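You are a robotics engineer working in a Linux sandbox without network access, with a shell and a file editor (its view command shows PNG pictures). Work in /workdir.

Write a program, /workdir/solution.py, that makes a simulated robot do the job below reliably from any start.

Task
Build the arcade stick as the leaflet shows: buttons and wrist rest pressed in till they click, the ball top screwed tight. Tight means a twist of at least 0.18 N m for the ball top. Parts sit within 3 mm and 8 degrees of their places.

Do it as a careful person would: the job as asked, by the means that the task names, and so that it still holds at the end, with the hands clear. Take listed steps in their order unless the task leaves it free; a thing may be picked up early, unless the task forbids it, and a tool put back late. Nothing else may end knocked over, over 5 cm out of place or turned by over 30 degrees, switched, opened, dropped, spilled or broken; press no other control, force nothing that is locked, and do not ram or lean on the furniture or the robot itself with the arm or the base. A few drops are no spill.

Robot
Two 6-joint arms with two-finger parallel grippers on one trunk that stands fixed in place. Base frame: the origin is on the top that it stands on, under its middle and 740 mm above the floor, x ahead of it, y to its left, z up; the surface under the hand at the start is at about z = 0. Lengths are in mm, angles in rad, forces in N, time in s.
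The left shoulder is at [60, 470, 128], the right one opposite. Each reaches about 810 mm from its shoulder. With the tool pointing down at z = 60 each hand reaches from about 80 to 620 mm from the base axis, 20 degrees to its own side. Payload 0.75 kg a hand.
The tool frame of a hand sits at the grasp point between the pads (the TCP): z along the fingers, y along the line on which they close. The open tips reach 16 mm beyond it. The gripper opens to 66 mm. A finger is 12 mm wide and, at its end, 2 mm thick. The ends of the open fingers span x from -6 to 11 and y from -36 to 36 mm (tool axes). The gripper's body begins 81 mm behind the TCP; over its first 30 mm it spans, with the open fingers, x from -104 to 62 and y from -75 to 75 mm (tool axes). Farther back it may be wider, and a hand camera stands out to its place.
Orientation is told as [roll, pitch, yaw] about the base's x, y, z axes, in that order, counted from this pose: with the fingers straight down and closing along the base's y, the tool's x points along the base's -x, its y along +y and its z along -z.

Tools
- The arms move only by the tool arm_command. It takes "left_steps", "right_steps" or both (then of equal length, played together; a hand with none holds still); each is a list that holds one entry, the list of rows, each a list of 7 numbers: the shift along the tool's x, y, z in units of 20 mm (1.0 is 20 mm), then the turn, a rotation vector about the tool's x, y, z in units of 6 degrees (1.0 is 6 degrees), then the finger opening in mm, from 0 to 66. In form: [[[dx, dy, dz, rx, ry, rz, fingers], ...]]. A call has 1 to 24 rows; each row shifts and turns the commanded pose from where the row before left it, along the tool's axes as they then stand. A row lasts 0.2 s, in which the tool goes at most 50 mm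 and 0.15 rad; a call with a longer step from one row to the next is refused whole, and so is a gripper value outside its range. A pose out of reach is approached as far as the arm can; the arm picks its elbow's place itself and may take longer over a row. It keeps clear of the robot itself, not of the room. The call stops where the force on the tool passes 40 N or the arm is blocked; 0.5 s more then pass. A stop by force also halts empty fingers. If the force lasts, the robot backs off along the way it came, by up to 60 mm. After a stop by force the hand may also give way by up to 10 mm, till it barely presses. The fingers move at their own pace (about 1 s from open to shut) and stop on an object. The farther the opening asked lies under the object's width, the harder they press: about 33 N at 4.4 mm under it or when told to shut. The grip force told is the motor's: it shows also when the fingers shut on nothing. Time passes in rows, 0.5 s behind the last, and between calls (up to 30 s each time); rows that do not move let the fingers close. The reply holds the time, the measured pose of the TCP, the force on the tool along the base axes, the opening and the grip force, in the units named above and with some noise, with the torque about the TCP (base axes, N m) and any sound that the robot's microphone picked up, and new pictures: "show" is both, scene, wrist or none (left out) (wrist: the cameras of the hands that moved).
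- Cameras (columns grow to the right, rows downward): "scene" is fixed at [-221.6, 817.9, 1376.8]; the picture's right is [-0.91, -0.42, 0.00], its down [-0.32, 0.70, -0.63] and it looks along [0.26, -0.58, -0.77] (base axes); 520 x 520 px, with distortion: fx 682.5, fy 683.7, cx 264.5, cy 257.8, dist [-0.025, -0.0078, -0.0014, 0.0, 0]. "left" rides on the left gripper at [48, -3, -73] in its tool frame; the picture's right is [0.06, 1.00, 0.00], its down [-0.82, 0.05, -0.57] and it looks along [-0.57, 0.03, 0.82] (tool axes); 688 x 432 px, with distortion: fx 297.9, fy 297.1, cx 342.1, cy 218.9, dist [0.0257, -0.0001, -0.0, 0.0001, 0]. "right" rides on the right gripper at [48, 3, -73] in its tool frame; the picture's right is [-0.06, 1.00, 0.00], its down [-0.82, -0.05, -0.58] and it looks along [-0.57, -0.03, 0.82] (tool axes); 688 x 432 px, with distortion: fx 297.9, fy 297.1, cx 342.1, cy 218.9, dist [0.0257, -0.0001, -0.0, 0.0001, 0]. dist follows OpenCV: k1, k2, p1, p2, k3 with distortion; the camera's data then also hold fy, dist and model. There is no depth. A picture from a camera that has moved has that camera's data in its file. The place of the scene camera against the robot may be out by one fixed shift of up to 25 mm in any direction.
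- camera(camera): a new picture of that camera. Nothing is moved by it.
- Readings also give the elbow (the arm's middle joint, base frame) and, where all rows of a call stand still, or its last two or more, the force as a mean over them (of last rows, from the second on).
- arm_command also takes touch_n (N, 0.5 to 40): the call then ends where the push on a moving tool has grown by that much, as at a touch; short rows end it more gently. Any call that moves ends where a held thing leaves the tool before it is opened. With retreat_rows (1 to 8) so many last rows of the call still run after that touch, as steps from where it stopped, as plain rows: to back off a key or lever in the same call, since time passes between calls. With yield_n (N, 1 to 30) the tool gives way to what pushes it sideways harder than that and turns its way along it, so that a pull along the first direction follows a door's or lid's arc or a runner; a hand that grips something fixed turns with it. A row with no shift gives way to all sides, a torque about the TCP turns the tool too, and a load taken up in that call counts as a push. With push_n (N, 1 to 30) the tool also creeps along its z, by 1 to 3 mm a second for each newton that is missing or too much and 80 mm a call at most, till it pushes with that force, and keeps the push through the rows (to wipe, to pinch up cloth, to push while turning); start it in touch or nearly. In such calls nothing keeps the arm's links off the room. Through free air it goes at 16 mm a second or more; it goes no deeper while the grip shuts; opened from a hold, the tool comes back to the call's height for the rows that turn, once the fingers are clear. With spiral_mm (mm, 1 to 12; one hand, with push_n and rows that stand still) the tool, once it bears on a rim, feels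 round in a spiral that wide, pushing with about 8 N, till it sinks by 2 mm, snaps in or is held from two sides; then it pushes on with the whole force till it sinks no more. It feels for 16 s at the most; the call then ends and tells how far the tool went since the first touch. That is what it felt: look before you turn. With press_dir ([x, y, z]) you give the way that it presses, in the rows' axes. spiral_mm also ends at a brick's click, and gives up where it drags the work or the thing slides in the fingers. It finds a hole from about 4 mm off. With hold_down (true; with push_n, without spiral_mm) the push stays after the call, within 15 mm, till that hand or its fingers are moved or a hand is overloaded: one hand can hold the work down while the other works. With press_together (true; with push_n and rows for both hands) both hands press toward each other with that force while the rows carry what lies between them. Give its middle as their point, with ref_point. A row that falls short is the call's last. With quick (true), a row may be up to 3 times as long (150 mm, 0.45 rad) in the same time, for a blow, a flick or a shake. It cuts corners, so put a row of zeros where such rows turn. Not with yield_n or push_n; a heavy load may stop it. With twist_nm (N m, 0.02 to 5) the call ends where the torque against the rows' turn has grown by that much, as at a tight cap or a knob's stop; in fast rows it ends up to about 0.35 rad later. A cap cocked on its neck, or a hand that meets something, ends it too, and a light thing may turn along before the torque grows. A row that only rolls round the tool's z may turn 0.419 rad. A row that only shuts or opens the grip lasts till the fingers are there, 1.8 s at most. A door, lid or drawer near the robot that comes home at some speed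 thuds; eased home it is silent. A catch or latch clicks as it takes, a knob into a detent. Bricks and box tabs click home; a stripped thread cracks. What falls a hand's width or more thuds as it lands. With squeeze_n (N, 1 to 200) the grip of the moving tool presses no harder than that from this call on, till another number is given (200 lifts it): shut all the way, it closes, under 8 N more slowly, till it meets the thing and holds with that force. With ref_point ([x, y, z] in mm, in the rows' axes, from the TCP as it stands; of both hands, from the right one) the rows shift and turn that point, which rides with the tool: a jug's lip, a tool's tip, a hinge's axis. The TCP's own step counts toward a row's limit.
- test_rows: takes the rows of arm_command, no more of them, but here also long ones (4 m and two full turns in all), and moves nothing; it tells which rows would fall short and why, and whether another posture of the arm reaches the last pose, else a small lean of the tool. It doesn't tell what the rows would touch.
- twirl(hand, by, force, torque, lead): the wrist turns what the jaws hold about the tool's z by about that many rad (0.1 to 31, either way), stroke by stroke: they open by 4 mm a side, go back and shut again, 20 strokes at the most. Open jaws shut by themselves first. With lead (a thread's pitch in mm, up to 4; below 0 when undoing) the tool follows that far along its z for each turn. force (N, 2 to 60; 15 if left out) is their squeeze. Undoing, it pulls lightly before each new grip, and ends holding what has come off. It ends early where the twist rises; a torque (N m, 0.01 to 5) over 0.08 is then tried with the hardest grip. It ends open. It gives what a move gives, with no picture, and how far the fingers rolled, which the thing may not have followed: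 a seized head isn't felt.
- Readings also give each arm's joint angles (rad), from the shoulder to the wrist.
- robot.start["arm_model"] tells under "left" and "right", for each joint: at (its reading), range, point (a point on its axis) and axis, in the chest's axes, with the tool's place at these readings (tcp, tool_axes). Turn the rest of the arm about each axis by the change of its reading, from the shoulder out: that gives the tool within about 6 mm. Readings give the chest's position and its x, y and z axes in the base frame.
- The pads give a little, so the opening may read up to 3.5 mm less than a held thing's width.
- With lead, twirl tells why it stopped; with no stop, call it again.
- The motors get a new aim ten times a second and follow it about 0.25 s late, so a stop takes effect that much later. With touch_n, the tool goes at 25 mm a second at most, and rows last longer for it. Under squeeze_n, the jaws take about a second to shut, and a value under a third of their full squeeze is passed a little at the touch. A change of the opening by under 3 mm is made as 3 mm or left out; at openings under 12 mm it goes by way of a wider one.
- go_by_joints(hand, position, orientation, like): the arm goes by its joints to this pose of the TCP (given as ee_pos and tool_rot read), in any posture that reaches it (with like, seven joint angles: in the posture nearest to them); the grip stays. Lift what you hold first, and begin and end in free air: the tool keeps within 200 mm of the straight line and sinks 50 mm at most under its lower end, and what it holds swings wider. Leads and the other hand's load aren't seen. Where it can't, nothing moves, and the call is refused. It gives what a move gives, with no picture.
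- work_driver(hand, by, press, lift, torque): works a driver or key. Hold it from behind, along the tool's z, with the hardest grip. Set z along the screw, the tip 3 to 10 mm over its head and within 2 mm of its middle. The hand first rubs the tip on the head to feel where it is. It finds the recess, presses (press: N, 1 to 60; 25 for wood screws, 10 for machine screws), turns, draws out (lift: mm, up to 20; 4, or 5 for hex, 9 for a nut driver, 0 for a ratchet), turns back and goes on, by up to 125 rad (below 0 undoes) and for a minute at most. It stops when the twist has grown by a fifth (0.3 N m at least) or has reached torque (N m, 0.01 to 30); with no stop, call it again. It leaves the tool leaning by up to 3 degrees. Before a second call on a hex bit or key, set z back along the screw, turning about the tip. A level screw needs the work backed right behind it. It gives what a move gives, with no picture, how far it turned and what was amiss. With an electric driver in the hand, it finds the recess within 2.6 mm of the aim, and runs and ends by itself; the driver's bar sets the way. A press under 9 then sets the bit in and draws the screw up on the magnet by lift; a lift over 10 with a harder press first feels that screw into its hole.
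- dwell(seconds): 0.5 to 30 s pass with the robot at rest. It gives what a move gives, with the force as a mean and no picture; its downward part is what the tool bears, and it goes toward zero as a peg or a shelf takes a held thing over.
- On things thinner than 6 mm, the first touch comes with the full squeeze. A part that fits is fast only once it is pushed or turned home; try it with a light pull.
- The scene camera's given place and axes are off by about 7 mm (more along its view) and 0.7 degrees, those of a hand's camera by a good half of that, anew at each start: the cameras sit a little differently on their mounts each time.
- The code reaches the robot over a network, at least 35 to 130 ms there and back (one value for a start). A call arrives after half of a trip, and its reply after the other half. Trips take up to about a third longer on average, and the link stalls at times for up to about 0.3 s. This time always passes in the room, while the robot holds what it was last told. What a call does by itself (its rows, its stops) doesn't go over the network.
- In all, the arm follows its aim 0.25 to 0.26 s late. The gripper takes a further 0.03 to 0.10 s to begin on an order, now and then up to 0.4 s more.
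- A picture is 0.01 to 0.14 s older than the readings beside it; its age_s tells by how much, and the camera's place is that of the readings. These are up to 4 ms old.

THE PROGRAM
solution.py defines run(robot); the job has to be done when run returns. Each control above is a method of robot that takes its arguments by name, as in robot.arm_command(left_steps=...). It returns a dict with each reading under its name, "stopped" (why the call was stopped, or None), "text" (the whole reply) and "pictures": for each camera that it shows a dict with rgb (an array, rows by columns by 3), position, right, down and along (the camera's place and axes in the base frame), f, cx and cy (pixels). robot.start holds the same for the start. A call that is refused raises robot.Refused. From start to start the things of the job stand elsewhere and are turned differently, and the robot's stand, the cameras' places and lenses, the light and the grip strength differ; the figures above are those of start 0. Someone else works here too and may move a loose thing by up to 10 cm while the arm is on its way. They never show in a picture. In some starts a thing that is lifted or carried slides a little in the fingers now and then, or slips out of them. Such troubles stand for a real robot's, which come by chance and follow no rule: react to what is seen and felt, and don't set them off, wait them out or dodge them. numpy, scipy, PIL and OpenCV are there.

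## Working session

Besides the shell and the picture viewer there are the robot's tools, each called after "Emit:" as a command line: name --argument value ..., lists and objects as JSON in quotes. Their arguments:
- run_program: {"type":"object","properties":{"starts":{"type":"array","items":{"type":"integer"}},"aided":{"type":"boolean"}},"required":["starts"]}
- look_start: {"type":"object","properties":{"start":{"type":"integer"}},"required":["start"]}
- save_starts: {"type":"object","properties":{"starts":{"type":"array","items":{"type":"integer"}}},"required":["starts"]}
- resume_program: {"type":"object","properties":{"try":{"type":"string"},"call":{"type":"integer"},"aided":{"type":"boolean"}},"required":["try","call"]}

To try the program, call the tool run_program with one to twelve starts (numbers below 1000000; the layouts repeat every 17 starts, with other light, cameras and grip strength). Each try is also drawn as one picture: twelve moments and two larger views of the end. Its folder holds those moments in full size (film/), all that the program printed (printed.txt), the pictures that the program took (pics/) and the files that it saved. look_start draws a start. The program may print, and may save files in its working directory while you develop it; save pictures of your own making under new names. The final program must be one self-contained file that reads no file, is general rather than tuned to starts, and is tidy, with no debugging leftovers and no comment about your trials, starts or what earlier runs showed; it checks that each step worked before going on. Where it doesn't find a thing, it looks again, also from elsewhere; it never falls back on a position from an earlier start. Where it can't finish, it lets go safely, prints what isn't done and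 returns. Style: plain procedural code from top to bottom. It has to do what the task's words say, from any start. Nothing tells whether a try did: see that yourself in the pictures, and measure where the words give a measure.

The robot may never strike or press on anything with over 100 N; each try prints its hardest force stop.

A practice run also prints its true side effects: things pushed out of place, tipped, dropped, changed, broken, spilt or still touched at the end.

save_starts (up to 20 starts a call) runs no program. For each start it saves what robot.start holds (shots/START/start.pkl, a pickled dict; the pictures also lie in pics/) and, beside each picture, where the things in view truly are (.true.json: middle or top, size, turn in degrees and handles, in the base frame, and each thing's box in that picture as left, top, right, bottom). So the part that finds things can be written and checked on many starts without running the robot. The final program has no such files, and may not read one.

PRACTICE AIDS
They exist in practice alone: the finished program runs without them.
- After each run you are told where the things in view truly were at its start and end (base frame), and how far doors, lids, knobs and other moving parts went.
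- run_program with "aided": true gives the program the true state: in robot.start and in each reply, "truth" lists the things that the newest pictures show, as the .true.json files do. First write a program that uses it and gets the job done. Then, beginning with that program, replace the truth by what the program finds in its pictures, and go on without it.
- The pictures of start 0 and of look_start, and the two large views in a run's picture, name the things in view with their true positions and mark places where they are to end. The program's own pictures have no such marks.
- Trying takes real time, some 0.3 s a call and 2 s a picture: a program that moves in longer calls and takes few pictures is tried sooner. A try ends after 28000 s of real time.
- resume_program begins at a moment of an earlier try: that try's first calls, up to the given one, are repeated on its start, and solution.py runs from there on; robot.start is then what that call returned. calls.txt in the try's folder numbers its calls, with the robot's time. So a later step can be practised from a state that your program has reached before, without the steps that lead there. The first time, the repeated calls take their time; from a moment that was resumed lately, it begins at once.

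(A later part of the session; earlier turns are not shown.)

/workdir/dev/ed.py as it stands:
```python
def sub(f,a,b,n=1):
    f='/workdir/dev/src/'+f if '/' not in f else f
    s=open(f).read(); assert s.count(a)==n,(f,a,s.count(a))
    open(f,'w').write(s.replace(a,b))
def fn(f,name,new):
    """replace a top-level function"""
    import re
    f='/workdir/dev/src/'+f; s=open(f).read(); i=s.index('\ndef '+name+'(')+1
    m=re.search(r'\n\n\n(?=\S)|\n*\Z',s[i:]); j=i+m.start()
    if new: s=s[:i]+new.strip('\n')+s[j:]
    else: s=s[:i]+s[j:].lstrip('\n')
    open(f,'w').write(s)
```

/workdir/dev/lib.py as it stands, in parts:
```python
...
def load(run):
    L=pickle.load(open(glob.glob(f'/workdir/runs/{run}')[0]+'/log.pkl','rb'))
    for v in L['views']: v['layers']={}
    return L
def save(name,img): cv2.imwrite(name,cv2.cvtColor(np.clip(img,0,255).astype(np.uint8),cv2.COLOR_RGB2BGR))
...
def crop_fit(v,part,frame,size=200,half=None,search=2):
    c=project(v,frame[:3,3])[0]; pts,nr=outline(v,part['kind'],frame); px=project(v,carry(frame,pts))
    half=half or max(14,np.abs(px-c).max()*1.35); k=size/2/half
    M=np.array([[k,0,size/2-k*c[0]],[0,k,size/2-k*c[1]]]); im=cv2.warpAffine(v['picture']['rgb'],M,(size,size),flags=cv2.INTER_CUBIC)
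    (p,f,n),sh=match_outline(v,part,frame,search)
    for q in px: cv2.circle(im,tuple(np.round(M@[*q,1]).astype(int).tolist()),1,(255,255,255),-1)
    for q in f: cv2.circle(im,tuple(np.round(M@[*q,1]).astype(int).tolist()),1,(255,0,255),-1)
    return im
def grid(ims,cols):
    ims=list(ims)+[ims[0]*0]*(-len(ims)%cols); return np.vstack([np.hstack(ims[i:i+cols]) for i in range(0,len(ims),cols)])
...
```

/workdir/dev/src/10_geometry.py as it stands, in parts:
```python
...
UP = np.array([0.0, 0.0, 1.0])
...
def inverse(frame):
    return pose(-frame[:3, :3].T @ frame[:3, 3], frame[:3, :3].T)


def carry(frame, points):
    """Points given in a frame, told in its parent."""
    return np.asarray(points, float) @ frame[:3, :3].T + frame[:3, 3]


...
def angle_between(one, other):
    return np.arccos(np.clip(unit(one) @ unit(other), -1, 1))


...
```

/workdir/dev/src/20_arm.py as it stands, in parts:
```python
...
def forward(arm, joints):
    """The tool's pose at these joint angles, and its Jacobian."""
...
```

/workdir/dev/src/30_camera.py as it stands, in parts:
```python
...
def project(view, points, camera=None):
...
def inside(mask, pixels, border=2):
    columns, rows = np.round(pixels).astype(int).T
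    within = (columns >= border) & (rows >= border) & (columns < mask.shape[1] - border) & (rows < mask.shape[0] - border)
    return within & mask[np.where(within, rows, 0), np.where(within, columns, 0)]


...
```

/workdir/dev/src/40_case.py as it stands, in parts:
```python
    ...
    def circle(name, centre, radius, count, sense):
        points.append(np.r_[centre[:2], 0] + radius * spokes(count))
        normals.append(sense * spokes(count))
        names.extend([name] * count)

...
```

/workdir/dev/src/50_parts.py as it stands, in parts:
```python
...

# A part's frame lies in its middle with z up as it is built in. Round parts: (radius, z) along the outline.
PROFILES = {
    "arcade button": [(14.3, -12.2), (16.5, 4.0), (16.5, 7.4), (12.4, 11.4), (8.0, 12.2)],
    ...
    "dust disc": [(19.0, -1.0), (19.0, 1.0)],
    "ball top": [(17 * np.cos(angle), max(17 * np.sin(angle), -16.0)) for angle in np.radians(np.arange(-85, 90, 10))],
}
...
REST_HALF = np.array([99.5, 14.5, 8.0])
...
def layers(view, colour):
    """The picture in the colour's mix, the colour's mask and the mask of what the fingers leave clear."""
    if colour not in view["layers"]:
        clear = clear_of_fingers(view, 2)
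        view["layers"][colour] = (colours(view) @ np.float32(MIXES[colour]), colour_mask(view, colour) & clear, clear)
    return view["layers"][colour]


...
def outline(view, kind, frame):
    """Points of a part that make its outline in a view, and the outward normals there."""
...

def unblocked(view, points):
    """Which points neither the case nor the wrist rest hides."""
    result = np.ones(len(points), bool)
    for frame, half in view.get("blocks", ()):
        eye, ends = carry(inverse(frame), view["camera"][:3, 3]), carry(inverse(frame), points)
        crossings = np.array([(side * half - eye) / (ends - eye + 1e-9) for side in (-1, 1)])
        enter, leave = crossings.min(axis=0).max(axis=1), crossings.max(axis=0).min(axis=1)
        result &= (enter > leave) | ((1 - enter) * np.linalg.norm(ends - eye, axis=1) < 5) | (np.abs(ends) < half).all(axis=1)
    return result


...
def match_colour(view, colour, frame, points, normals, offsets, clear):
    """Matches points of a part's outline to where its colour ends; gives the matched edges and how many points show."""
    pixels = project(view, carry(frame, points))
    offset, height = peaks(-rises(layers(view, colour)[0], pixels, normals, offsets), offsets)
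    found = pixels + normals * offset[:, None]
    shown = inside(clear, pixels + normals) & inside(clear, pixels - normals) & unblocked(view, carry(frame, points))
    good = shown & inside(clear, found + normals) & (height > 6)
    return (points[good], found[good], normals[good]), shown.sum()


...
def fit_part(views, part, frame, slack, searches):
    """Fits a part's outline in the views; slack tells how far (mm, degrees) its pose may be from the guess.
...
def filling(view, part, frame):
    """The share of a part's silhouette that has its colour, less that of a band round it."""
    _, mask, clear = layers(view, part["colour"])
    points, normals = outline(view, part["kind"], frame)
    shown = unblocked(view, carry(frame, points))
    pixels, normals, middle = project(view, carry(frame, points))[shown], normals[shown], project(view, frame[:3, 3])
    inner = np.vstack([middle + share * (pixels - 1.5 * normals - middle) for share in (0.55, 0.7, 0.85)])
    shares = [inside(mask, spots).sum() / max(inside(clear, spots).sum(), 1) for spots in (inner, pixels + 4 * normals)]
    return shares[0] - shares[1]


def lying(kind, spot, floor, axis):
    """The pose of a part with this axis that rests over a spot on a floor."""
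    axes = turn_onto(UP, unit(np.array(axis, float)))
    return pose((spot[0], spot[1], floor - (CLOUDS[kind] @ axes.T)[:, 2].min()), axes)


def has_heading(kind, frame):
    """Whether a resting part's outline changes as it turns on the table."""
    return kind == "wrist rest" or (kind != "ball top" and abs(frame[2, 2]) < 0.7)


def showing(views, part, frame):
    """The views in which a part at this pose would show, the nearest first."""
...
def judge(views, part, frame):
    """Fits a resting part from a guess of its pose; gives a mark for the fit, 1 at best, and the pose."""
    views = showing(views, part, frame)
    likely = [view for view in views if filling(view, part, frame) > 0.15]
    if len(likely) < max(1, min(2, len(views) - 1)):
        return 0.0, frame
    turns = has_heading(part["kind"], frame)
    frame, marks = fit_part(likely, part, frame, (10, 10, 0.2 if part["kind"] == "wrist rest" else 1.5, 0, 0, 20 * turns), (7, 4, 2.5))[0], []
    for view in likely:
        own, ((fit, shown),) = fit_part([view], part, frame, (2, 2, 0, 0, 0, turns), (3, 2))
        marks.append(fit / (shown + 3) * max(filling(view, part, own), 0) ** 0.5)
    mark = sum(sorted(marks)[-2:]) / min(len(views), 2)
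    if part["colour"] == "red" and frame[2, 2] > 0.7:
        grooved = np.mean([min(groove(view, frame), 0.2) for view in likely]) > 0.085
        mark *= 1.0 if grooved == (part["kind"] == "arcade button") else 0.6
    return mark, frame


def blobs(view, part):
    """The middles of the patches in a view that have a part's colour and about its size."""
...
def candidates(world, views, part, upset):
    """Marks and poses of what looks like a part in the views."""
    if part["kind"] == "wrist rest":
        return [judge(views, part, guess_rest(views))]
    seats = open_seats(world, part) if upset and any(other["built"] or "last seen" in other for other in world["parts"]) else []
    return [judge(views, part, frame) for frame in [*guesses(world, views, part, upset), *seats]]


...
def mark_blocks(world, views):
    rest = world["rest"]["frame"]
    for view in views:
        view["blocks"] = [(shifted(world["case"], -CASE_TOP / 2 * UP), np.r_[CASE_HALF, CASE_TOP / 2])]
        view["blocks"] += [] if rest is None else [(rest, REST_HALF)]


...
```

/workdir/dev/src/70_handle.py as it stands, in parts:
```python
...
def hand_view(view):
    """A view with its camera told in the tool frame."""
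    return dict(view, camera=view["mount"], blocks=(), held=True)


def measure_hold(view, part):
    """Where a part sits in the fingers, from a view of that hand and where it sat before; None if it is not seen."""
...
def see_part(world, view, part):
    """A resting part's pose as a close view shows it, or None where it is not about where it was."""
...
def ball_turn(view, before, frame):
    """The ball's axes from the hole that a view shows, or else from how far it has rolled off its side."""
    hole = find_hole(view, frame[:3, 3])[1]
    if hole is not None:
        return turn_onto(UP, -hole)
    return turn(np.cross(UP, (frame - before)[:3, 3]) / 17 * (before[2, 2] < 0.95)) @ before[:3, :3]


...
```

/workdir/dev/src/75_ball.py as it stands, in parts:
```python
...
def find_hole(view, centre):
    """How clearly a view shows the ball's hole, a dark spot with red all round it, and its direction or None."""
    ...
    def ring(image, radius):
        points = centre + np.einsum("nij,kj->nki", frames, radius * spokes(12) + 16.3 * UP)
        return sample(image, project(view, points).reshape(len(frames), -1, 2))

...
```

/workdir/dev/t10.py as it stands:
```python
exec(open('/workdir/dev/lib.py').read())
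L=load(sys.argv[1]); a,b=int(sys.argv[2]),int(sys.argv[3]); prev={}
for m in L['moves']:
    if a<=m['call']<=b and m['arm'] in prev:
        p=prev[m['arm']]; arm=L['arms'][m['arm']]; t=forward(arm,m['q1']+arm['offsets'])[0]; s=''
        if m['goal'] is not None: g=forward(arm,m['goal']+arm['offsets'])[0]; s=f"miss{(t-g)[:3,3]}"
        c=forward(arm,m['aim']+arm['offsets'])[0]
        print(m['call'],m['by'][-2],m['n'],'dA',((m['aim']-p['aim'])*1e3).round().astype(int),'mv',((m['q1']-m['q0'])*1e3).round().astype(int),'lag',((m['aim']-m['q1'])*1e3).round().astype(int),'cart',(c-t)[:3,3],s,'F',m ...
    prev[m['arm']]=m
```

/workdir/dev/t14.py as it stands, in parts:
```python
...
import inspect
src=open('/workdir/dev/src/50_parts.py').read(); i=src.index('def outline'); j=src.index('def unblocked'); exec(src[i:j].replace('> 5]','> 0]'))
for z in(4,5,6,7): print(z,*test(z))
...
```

View /tmp/a.png

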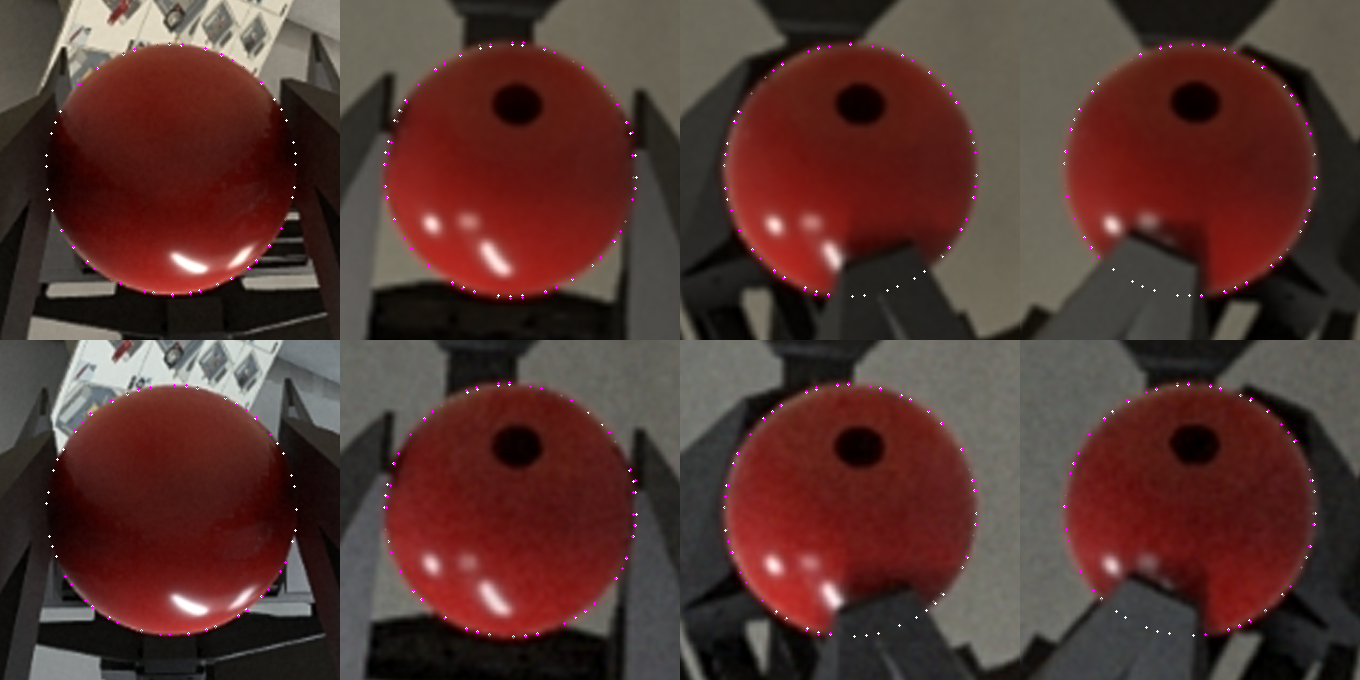

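```bash
cd /workdir; cat > /tmp/e.py <<'E'
exec(open('/workdir/dev/ed.py').read())
sub('50_parts.py','''    "ball top": [(17 * np.cos(angle), max(17 * np.sin(angle), -16.0)) for angle in np.radians(np.arange(-85, 90, 10))],''',
'''    "ball top": [(BALL * np.cos(angle), max(BALL * np.sin(angle), -16.0)) for angle in np.radians(range(-85, 90, 10))],''')
sub('50_parts.py','''# A part's frame lies in its middle with z up as it is built in. Round parts: (radius, z) along the outline.
''','''BALL = 17.5
# A part's frame lies in its middle with z up as it is built in. Round parts: (radius, z) along the outline.
''')
sub('70_handle.py','(frame - before)[:3, 3]) / 17 *','(frame - before)[:3, 3]) / BALL *')
sub('75_ball.py','16.3 * UP','16.0 * UP')
E
python3 /tmp/e.py; cat > /tmp/m.py <<'E'
exec(open('/workdir/dev/lib.py').read())
for r in ('029_start8','028_start5','024_start2','024_start7'):
    L=load(r); vs=L['views']
    for i,v in enumerate(vs):
        if 'parts' not in v: continue
        part=v['parts'][11]
        if v['by']=='look_closely' and part['frame'] is not None and v['parts'][10]['built']:
            W=dict(case=v['case'],parts=v['parts'],rest=v['parts'][8]); f=see_part(W,v,part); print(r,i,'see',None if f is None else f[:3,3],[t['centre'] for t in v['truth'] if 'ball' in t['name']])
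        if v['by']=='inspect_ball' and v['arm']['name']=='right':
            part=dict(part,hold=measure_hold(v,part)); print(r,i,'pick',v['parts'][11]['hold'][:3,3],'seen',part['hold'][:3,3])
            hv=hand_view(v); b0=fit_part([hv],part,part['hold'],(15,15,15,0,0,0),(5,3,2))[0]; print(' free',b0[:3,3])
            obs=[]
            for w in vs[i+1:i+4]:
                m=[m for m in L['moves'] if m['call']<=w['call'] and m['arm']=='right'][-1]
                tool=forward(L['arms']['right'],m['q1']+v['offsets'])[0]
                ball,c=fit_part([w],part,tool@part['hold'],(15,15,15,0,0,0),(28,18,10,6,3,2)); obs.append((w,tool,project(w,ball[:3,3])))
                print('  ',c,ball[:3,3]-(tool@part['hold'])[:3,3],np.degrees(angle_between(tool[:3,:3].T@find_hole(w,ball[:3,3])[1],UP)))
            def err(p): return np.r_[np.concatenate([(project(w,carry(t,p[:3])+p[3:])-px)[0] for w,t,px in obs]),(project(hv,p[:3])-project(hv,b0[:3,3]))[0],p[3:]/30]
            s=least_squares(err,np.r_[part['hold'][:3,3],0,0,0]); print(' joint',s.x.round(2).tolist(),s.fun.round(2).tolist())
        if v['by']=='line_up' and part['hold'] is not None:
            print(' lineup free',fit_part([hand_view(v)],part,part['hold'],(15,15,15,0,0,0),(8,5,3,2))[0][:3,3])
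E
python3 /tmp/m.py; grep -h "lower False" runs/024_start2/printed.txt runs/024_start7/printed.txt | tail -8; grep -h -A12 "inspect_ball" runs/024_start2/printed.txt runs/024_start7/printed.txt | cut -c1-150
```

```text
029_start8 42 see [ 386.9 -407.7   14.8] [[385.0, -401.0, 16.0]]
029_start8 43 pick [0.1 0.  6.2] seen [-0.5  0.   7.1]
 free [-0.7  0.   7.4]
   [[48 48]] [0.7 1.7 1.2] 1.899715337547157
   [[42 48]] [0.5 1.8 0.8] 1.1687480518938256
   [[42 48]] [0.4 3.2 0.6] 1.2019399913547075
 joint [-0.97, -0.07, 7.82, -1.55, -1.59, 1.36] [-0.52, 0.01, 0.26, -0.21, 0.26, 0.2, -0.23, 0.01, -0.05, -0.05, 0.05]
 lineup free [-0.7 -0.   7.4]
028_start5 54 see [ 341.7 -472.4   16.5] [[337.0, -478.0, 17.0]]
028_start5 55 see [ 342.3 -472.2   15.6] [[337.0, -478.0, 17.0]]
028_start5 56 see [ 340.2 -472.    17.2] [[337.0, -478.0, 17.0]]
028_start5 58 see [ 482.2 -443.5   16.2] [[479.0, -452.0, 17.0]]
028_start5 59 see [ 482.1 -443.5   16.5] [[479.0, -452.0, 17.0]]
028_start5 61 see [ 476.5 -436.5   16.3] [[474.0, -445.0, 17.0]]
028_start5 63 see [ 473.6 -434.7   16.3] [[471.0, -443.0, 17.0]]
028_start5 64 pick [-0.2  0.   6.1] seen [-0.8 -0.1  6. ]
 free [-0.7 -0.1  5.9]
   [[45 48]] [ 3.5  0.  -0.7] 35.22715123249503
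   [[42 48]] [ 2.7 -0.2 -0.9] 33.89741183353308
   [[42 48]] [ 2.5  0.7 -1.4] 35.14040128728366
 joint [-1.0, -0.26, 6.32, 7.53, 9.32, -1.05] [-0.75, 0.06, 0.38, -0.31, 0.36, 0.25, -0.37, -0.02, 0.25, 0.31, -0.03]
 lineup free [-1.8 -0.3  7.3]
024_start2 56 see [ 431.6 -206.6   16.2] [[432.0, -201.0, 17.0]]
024_start2 57 see [ 432.  -206.6   16.6] [[432.0, -201.0, 17.0]]
024_start2 59 see [139.2 -93.5  16. ] [[139.0, -92.0, 17.0]]
024_start2 61 see [141.  -68.6  16.1] [[140.0, -67.0, 16.0]]
024_start2 62 pick [0.  0.  6.5] seen [-0.8 -0.1  7.2]
 free [-0.9 -0.1  7.4]
   [[48 48]] [-2.9  0.5  0.4] 0.7607223470755969
   [[42 48]] [-3.4  0.9 -0.2] 0.9484400996940286
   [[42 48]] [-3.8  1.7 -0.6] 0.4205453519771597
 joint [-1.18, -0.22, 7.79, 0.96, 9.15, -0.14] [-0.83, -0.25, 0.59, -0.26, 0.25, 0.52, -0.32, 0.01, 0.03, 0.3, -0.0]
 lineup free [-1.3 -0.2  8.1]
024_start7 83 see [ 167.5 -135.5   15.4] [[167.0, -137.0, 16.0]]
024_start7 84 pick [-0.3  0.   5.8] seen [-0.7 -0.1  7. ]
 free [-1.1 -0.1  7.7]
   [[48 48]] [ 1.4  1.4 -1.1] 0.15046783351992743
   [[42 48]] [ 0.8  1.6 -1.8] 1.0040209073134496
   [[42 48]] [ 0.6  1.9 -1.6] 1.1642213231591088
 joint [-0.89, -0.2, 7.42, 4.48, 8.5, -1.25] [-0.65, -0.11, 0.45, 0.01, 0.2, 0.11, -0.45, -0.03, 0.15, 0.28, -0.04]
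 lineup free [-1.4 -0.1  8.9]
 438/v51 lower False [ 0.8 -0.  21.   0.2 -0.1  0.1] F[-0.7  0.6  5.3]
 560/v66 lower False [ 0.7  0.8 14.8  0.2 -0.2 -0.1] F[0.2 0.  0.6]
 572/v66 lower False [ 0.7  0.4  7.3  0.2 -0.1 -0. ] F[1.1 1.3 6.5]
 208/v31 lower False [ 0.6  0.8 14.5  0.3 -0.2 -0. ] F[ 3.9  2.9 -1.4]
 545/v66 lower False [ 0.4  1.  19.4  0.1 -0.  -0.2] F[0.  0.  0.6]
 757/v81 lower False [ 0.1  0.7 22.7  0.  -0.  -0.1] F[-1.2 -1.8  4.5]
 794/v88 lower False [-0.  -0.5 11.3  0.2 -0.1  0.1] F[-1.1 -2.1  9.6]
 806/v88 lower False [ 0.9 -0.5  6.8  0.1 -0.1 -0.2] F[ 0.   0.7 10.8]
 554/v65 inspect_ball True [ 0.3 -0.1  5.6]z[0.0, -0.01, -1.0]
 556/v66 measure_hold [ 0.3 -0.2  5.8]z[0.0, -0.01, -1.0]
 556/v66 see_case [-0.1  0.   1.2] [-0.7  0.6  0.1]
 560/v66 lower False [ 0.7  0.8 14.8  0.2 -0.2 -0.1] F[0.2 0.  0.6]
 572/v66 lower False [ 0.7  0.4  7.3  0.2 -0.1 -0. ] F[1.1 1.3 6.5]
 572/v66 set_on_stud True
 574/v66 twist True 4.70 q6 2.09 T 0.07 w32.7 [333.8 -86.5 105.3] F[1.8 0.4 4.3]
 576/v66 twist True -4.70 q6 -2.59 T -0.02 w45.6 [332.4 -89.   98.8] F[0.1 1.  1.8]
 585/v66 twist True 4.70 q6 2.09 T 0.00 w32.7 [330.9 -88.3 103.8] F[-0.1  1.3 -0.3]
 587/v66 twist True -4.69 q6 -2.59 T -0.01 w45.6 [332.9 -88.2 105.5] F[ 1.3  1.1 -0.3]
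 596/v66 twist True 4.70 q6 2.09 T 0.01 w32.7 [329.5 -83.4 105.2] F[-1.7 -1.9 -0.7]
 598/v66 twist True -4.69 q6 -2.59 T -0.01 w45.6 [333.4 -85.4 105.6] F[-1.9 -3.  -0.8]
 605/v66 twist True 4.70 q6 2.08 T 0.04 w32.7 [329.6 -83.9 103.7] F[ 0.6  3.4 -2.7]
--
 781/v87 inspect_ball True [0.2 0.1 5.6]z[0.01, -0.0, -1.0]
 783/v88 measure_hold [0.2 0.1 6.1]z[0.01, -0.0, -1.0]
 783/v88 see_case [ 0.3 -0.3  2.4] [-0.9 -0.6  0.1]
 794/v88 lower False [-0.  -0.5 11.3  0.2 -0.1  0.1] F[-1.1 -2.1  9.6]
 806/v88 lower False [ 0.9 -0.5  6.8  0.1 -0.1 -0.2] F[ 0.   0.7 10.8]
 806/v88 set_on_stud True
 808/v88 twist True 4.70 q6 2.09 T 0.05 w32.7 [316.9 -68.7 106. ] F[0.9 1.4 9.5]
 810/v88 twist True -4.69 q6 -2.59 T -0.03 w45.8 [315.9 -68.7 102.8] F[-2.2 -3.5 -0.5]
 819/v88 twist True 4.70 q6 2.08 T 0.06 w32.7 [316.6 -68.3 104.7] F[ 1.8  4.4 -3.4]
 821/v88 twist True -4.68 q6 -2.58 T -0.04 w45.8 [316.9 -70.5 106. ] F[ 1.   1.5 -1.9]
 825/v88 twist True 4.70 q6 2.08 T 0.04 w32.7 [317.  -69.1 104.2] F[-1.3 -2.7  1.2]
 827/v88 twist True -4.69 q6 -2.59 T -0.04 w45.8 [317.9 -68.4 103.4] F[-0.4 -1.8 -0.1]
 829/v88 twist True 4.70 q6 2.09 T 0.03 w32.7 [316.5 -68.5 102.7] F[-0.4  0.7  0.1]
```

```bash
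cd /workdir; cat > /tmp/m.py <<'E'
exec(open('/workdir/dev/lib.py').read())
L=load('029_start8'); vs=L['views']
print([(i,v['by'][:6]) for i,v in enumerate(vs[:33])])
ims=[]
for a,b in ((0,9),(9,17),(17,27),(30,32)):
    V=vs[a:b]; v=V[-1]
    W=dict(case=v['case'],parts=v['parts'],rest=v['parts'][8],clutter=L['clutter']); part=W['parts'][9]
    mark_blocks(W,V); t=time.time()
    c=sorted(candidates(W,V,part,True),key=lambda e:-e[0])[:4]; print(a,b,time.time()-t)
    for m,f in c: print('  ',round(m,2),f[:3,3],f[:3,2])
    for m,f in c[:2]:
        sh=showing(V,part,f); ims+=[crop_fit(w,part,f,160,30) for w in sh]+[np.zeros((160,160,3),np.uint8)]*(4-len(sh))
for i in (27,28,29):
    v=vs[i]; W=dict(case=v['case'],parts=v['parts'],rest=v['parts'][8]); part=W['parts'][9]; mark_blocks(W,[v]); f=see_part(W,v,part); print(i,None if f is None else (f[:3,3],judge([v],part,f)[0]))
    ims.append(crop_fit(v,part,part['frame'] if f is None else f,160,50))
save('/tmp/a.png',grid(ims,8))
E
python3 /tmp/m.py; python3 dev/t10.py 029_start8 455 463
```

```text
[(0, 'sweep'), (1, 'sweep'), (2, 'sweep'), (3, 'sweep'), (4, 'sweep'), (5, 'sweep'), (6, 'sweep'), (7, 'sweep'), (8, 'sweep'), (9, 'look_d'), (10, 'look_d'), (11, 'look_d'), (12, 'look_d'), (13, 'look_d'), (14, 'look_d'), (15, 'look_d'), (16, 'look_d'), (17, 'sweep'), (18, 'sweep'), (19, 'sweep'), (20, 'sweep'), (21, 'sweep'), (22, 'sweep'), (23, 'sweep'), (24, 'sweep'), (25, 'sweep'), (26, 'sweep'), (27, 'look_c'), (28, 'look_c'), (29, 'look_c'), (30, 'look_d'), (31, 'look_d'), (32, 'look_c')]
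0 9 2.370515823364258
   0.42 [ 389.4 -403.4    6.4] [1.  0.3 0. ]
   0.33 [ 390.8 -403.9    6.5] [1.  0.1 0. ]
   0.32 [ 396.1 -407.7    6.7] [-0.2  1.   0. ]
   0.31 [ 375.3 -200.4   56.6] [-1.  -0.1  0. ]
9 17 2.6376283168792725
   0.31 [ 426.2 -205.6    6.4] [1. 0. 0.]
   0.25 [ 385.2 -398.3    6.4] [0.5 0.9 0. ]
   0.24 [ 375.2 -197.6   56.8] [1.  0.1 0. ]
   0.24 [ 241.8 -137.6   56.5] [-0.7  0.7  0. ]
17 27 2.9914515018463135
   0.68 [ 436.5 -205.2    6.3] [-1.  0.  0.]
   0.67 [ 436.4 -205.5    6.3] [1. 0. 0.]
   0.6 [ 436.5 -205.8    6.3] [1.  0.1 0. ]
   0.59 [ 439.8 -205.5   13.5] [0. 0. 1.]
30 32 0.2957649230957031
   0.71 [ 436.3 -200.9    6.6] [1. 0. 0.]
   0.3 [ 436.5 -201.3   13.4] [0. 0. 1.]
   0.29 [ 435.7 -202.5    6.6] [0.9 0.3 0. ]
   0.27 [ 435.8 -200.2    6.6] [-0.9  0.3  0. ]
27 None
28 (array([ 438.8, -205.9,   13.2]), np.float64(0.5135135135135135))
29 None
455 travel 2 dA [  0  15  39   1 -42  -6] mv [  0  18  19   1 -29 -11] lag [-1 -7 -2 -1 -1  1] cart [ 1.2 -0.1  3.5] miss[ 0.9 -0.1 -0.9] F [0.3 0.6 1.3]
457 pick 3 dA [-21  58 -86  -3  17 -16] mv [-20  58 -70  -2   9 -11] lag [ -2  -7 -17  -3   7  -4] cart [4.  0.8 8.1] miss[ 0.8  0.7 -1.2] F [-4.4 -3.3 -0.3]
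458 pick 9 dA [   9   24   87    5 -101   -5] mv [  5  22  71  -1 -94  -4] lag [ 2 -5 -1  3  1 -5] cart [-0.2  1.7  2.7] miss[ 1.3 -0.2  0.3] F [0.9 0.4 2. ]
459 settle 3 dA [  2   6  14   3 -20  -2] mv [  3   8  14   0 -20   0] lag [ 1 -6 -2  6  1 -6] cart [-0.   1.8  3.4] miss[ 0.6  0.3 -0.5] F [-0.7 -0.1  2. ]
460 pick 3 dA [0 0 0 0 0 0] mv [ 0  1  0  3  0 -3] lag [ 0 -7 -2  4  1 -3] cart [0.4 1.3 3.9]  F [-0.2 -0.4  2.1]
461 pick 3 dA [0 0 0 0 0 0] mv [ 0  0  2  0 -2 -1] lag [ 1 -7 -4  4  3 -2] cart [0.5 1.6 4.3]  F [-0.1 -0.5  1.5]
462 withdraw 9 dA [ -10  -61 -112   -8  133    7] mv [  -9  -31 -102    1  132    2] lag [ -1 -37 -14  -6   4   3] cart [ 4.7  1.2 21.3] miss[ 0.8  0.8 -0.4] F [-0.2  1.7 -2.7]
463 travel 3 dA [   0  -39 -131   -1  169   12] mv [  -1  -41 -126   -3  165   12] lag [  0 -35 -19  -4   8   4] cart [ 2.4  0.4 22.1] miss[ 0.7 -0.2 -1. ] F [ 1.   1.2 -2.9]
```

View /tmp/a.png

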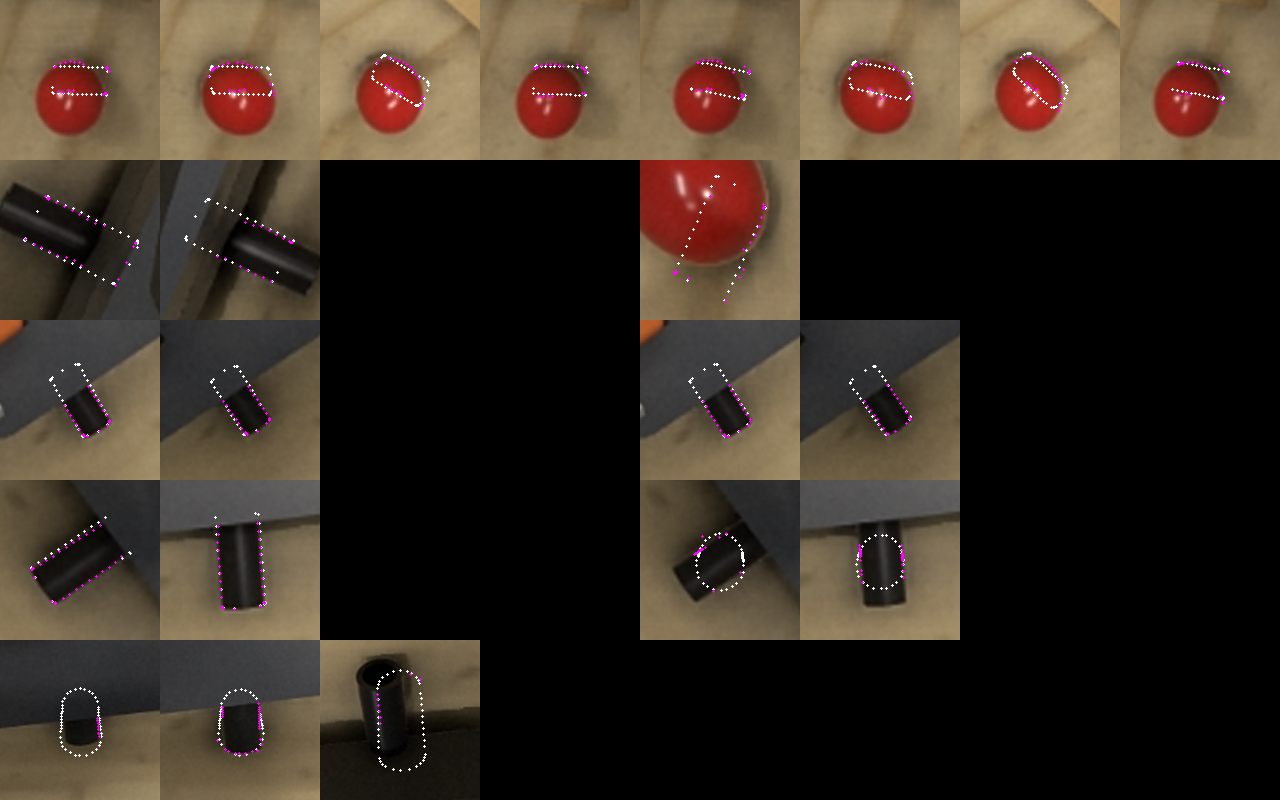

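```bash
cd /workdir; cat > /tmp/e.py <<'E'
exec(open('/workdir/dev/ed.py').read())
fn('50_parts.py','unblocked','''
def unblocked(view, points, colour=None):
    """Which points neither the case nor the wrist rest hides; black ones are also lost before the case's walls."""
    result = np.ones(len(points), bool)
    for frame, half in view.get("blocks", ()):
        eye, ends = carry(inverse(frame), view["camera"][:3, 3]), carry(inverse(frame), points)
        crossings = np.array([(side * half - eye) / (ends - eye + 1e-9) for side in (-1, 1)])
        enter, leave = crossings.min(axis=0).max(axis=1), crossings.max(axis=0).min(axis=1)
        before = (1 - enter) * np.linalg.norm(ends - eye, axis=1) < 5
        if colour == "black" and half is not REST_HALF:
            before &= crossings.min(axis=0).argmax(axis=1) == 2
        result &= (enter > leave) | before | (np.abs(ends) < half).all(axis=1)
    return result
''')
sub('50_parts.py','''    shown = inside(clear, pixels + normals) & inside(clear, pixels - normals) & unblocked(view, carry(frame, points))
''','''    shown = inside(clear, pixels + normals) & inside(clear, pixels - normals)
    shown &= unblocked(view, carry(frame, points), colour)
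''')
sub('50_parts.py','''    shown = unblocked(view, carry(frame, points))
    pixels,''','''    shown = unblocked(view, carry(frame, points), part["colour"])
    pixels,''')
sub('50_parts.py','''    turns = has_heading(part["kind"], frame)
    frame, marks = fit_part(likely, part, frame, (10, 10, 0.2 if part["kind"] == "wrist rest" else 1.5, 0, 0, 20 * turns), (7, 4, 2.5))[0], []
''','''    turns, marks = has_heading(part["kind"], frame), []
    slack = (10, 10, 0.2 if part["kind"] == "wrist rest" else 1.5, 0, 0, 20 * turns)
    frame = fit_part(likely, part, frame, slack, (18, 12, 7, 4, 2.5)[0 if part["kind"] == "sleeve" and turns else 2:])[0]
''')
E
python3 /tmp/e.py; cat > /tmp/m.py <<'E'
exec(open('/workdir/dev/lib.py').read())
for run,groups,close in (('029_start8',((0,9),(9,17),(17,27),(30,32)),(27,28,29,32)),('028_start8',((49,58),(58,66),(66,76),(78,80),(81,83)),(76,77,80,84))):
    L=load(run); vs=L['views']
    for a,b in groups:
        V=vs[a:b]; v=V[-1]
        W=dict(case=v['case'],parts=v['parts'],rest=v['parts'][8],clutter=L['clutter']); part=W['parts'][9]
        mark_blocks(W,V); t=time.time()
        c=sorted(candidates(W,V,part,True),key=lambda e:-e[0]); print(a,b,time.time()-t)
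        for m,f in c[:3]+[e for e in c if e[1][2,2]>0.7][:1]+[e for e in c if np.linalg.norm(e[1][:2,3]-(436,-203))>20][:1]: print('  ',round(m,2),f[:3,3],f[:3,2])
    for i in close:
        v=vs[i]; W=dict(case=v['case'],parts=v['parts'],rest=v['parts'][8]); part=W['parts'][9]; mark_blocks(W,[v]); f=see_part(W,v,part); print(i,None if f is None else (f[:3,3],f[:3,2],judge([v],part,f)[0]))
E
python3 /tmp/m.py
```

```text
0 9 2.7738940715789795
   0.37 [ 389.4 -403.3    6.5] [1.  0.2 0. ]
   0.35 [ 321.9 -203.6   56.4] [-1. -0.  0.]
   0.35 [ 386.6 -402.8    6.5] [0.8 0.6 0. ]
   0.28 [ 394.7 -401.6   13.5] [0. 0. 1.]
   0.37 [ 389.4 -403.3    6.5] [1.  0.2 0. ]
9 17 2.809340000152588
   0.35 [ 427.  -206.3    6.5] [1.  0.1 0. ]
   0.34 [ 152.5 -424.4    6.6] [-0.7  0.7  0. ]
   0.28 [ 242.  -138.7   56.5] [-0.7  0.7  0. ]
   0.18 [ 385.6 -397.7   13.4] [0. 0. 1.]
   0.34 [ 152.5 -424.4    6.6] [-0.7  0.7  0. ]
17 27 3.4379870891571045
   0.68 [ 436.5 -205.2    6.3] [-1.  0.  0.]
   0.68 [ 436.5 -205.2    6.3] [-1.  0.  0.]
   0.67 [ 436.5 -205.5    6.3] [1. 0. 0.]
   0.59 [ 439.8 -205.5   13.5] [0. 0. 1.]
   0.33 [ 181.2 -253.9    6.5] [-0.8  0.6  0. ]
30 32 0.3971211910247803
   0.78 [ 436.3 -201.     6.6] [1.  0.1 0. ]
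   0.73 [ 436.3 -200.8    6.6] [-1. -0.  0.]
   0.71 [ 436.3 -200.9    6.6] [1. 0. 0.]
   0.3 [ 436.5 -201.3   13.4] [0. 0. 1.]
   0.26 [ 229.  -175.8   56.6] [-0.2  1.   0. ]
27 None
28 (array([ 438.8, -205.9,   13.2]), array([0., 0., 1.]), np.float64(0.5135135135135135))
29 None
32 (array([ 436.4, -201.2,    6.4]), array([1., 0., 0.]), np.float64(0.5373272175504781))
49 58 2.1841821670532227
   0.38 [ 387.5 -403.7    6.4] [0.9 0.4 0. ]
   0.38 [ 389.6 -403.4    6.5] [1.  0.2 0. ]
   0.35 [ 355.8 -294.1    6.6] [1.  0.2 0. ]
   0.29 [ 395.3 -401.9   13.5] [0. 0. 1.]
   0.38 [ 387.5 -403.7    6.4] [0.9 0.4 0. ]
58 66 2.5974173545837402
   0.39 [ 428.  -205.9    6.4] [1. 0. 0.]
   0.34 [ 426.6 -205.9    6.4] [1. 0. 0.]
   0.33 [ 151.1 -423.6    6.6] [ 0.7 -0.7  0. ]
   0.19 [ 189.6 -132.9   63.4] [0. 0. 1.]
   0.33 [ 151.1 -423.6    6.6] [ 0.7 -0.7  0. ]
66 76 2.305680274963379
   0.71 [ 436.4 -205.6    6.3] [1.  0.1 0. ]
   0.68 [ 436.4 -205.1    6.2] [-1.  0.  0.]
   0.66 [ 436.4 -205.4    6.2] [1. 0. 0.]
   0.54 [ 439.5 -205.3   13.4] [0. 0. 1.]
   0.48 [ 390.3 -236.2    6.3] [1.  0.1 0. ]
78 80 0.4127333164215088
   0.72 [ 436.3 -205.3    6.3] [-1. -0.  0.]
   0.68 [ 436.3 -205.2    6.3] [-1.  0.  0.]
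   0.67 [ 436.3 -205.4    6.2] [1. 0. 0.]
   0.26 [ 434.  -205.4   13.4] [0. 0. 1.]
   0.27 [ 321.6 -150.1   56.5] [0.9 0.5 0. ]
81 83 0.36420583724975586
   0.73 [ 436.4 -205.6    6.3] [-1. -0.  0.]
   0.71 [ 436.4 -205.7    6.3] [1. 0. 0.]
   0.7 [ 436.4 -205.8    6.4] [1.  0.1 0. ]
   0.34 [ 433.1 -205.6   13.4] [0. 0. 1.]
   0.21 [ 319.2 -337.2    6.6] [-0.7  0.7  0. ]
76 (array([ 436.4, -205.4,    6.5]), array([1., 0., 0.]), np.float64(0.5043302945646957))
77 (array([ 436.8, -205.5,    6.3]), array([1., 0., 0.]), np.float64(0.6271684546846317))
80 (array([ 436.7, -205.7,    6.4]), array([1., 0., 0.]), np.float64(0.6388499445884614))
84 (array([ 438.3, -205.8,    6.5]), array([ 1. , -0.1,  0. ]), np.float64(0.4338733655538289))
```

```bash
cd /workdir; cat > /tmp/m.py <<'E'
exec(open('/workdir/dev/lib.py').read())
L=load('029_start8'); vs=L['views']; V=vs[9:17]; v=V[-1]
W=dict(case=v['case'],parts=v['parts'],rest=v['parts'][8],clutter=L['clutter']); part=W['parts'][9]
mark_blocks(W,V); f=lying('sleeve',(436.4,-205.4),0,(1,0,0)); ims=[]
print(judge(V,part,f))
for w in showing(V,part,f):
    im=w['picture']['rgb'].copy(); m=(np.dstack([layers(w,'black')[1]]*3)*255).astype(np.uint8)
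    for b in blobs(w,part): cv2.circle(m,tuple(b.astype(int).tolist()),3,(255,0,0),-1)
    ims+=[im,m]
save('/tmp/a.png',grid(ims,2))
E
python3 /tmp/m.py
```

```text
(np.float64(0.7778553537941371), array([[   0. ,   -0. ,    1. ,  436.2],
       [   0. ,    1. ,    0. , -205.4],
       [  -1. ,    0. ,    0. ,    6.3],
       [   0. ,    0. ,    0. ,    1. ]]))
```

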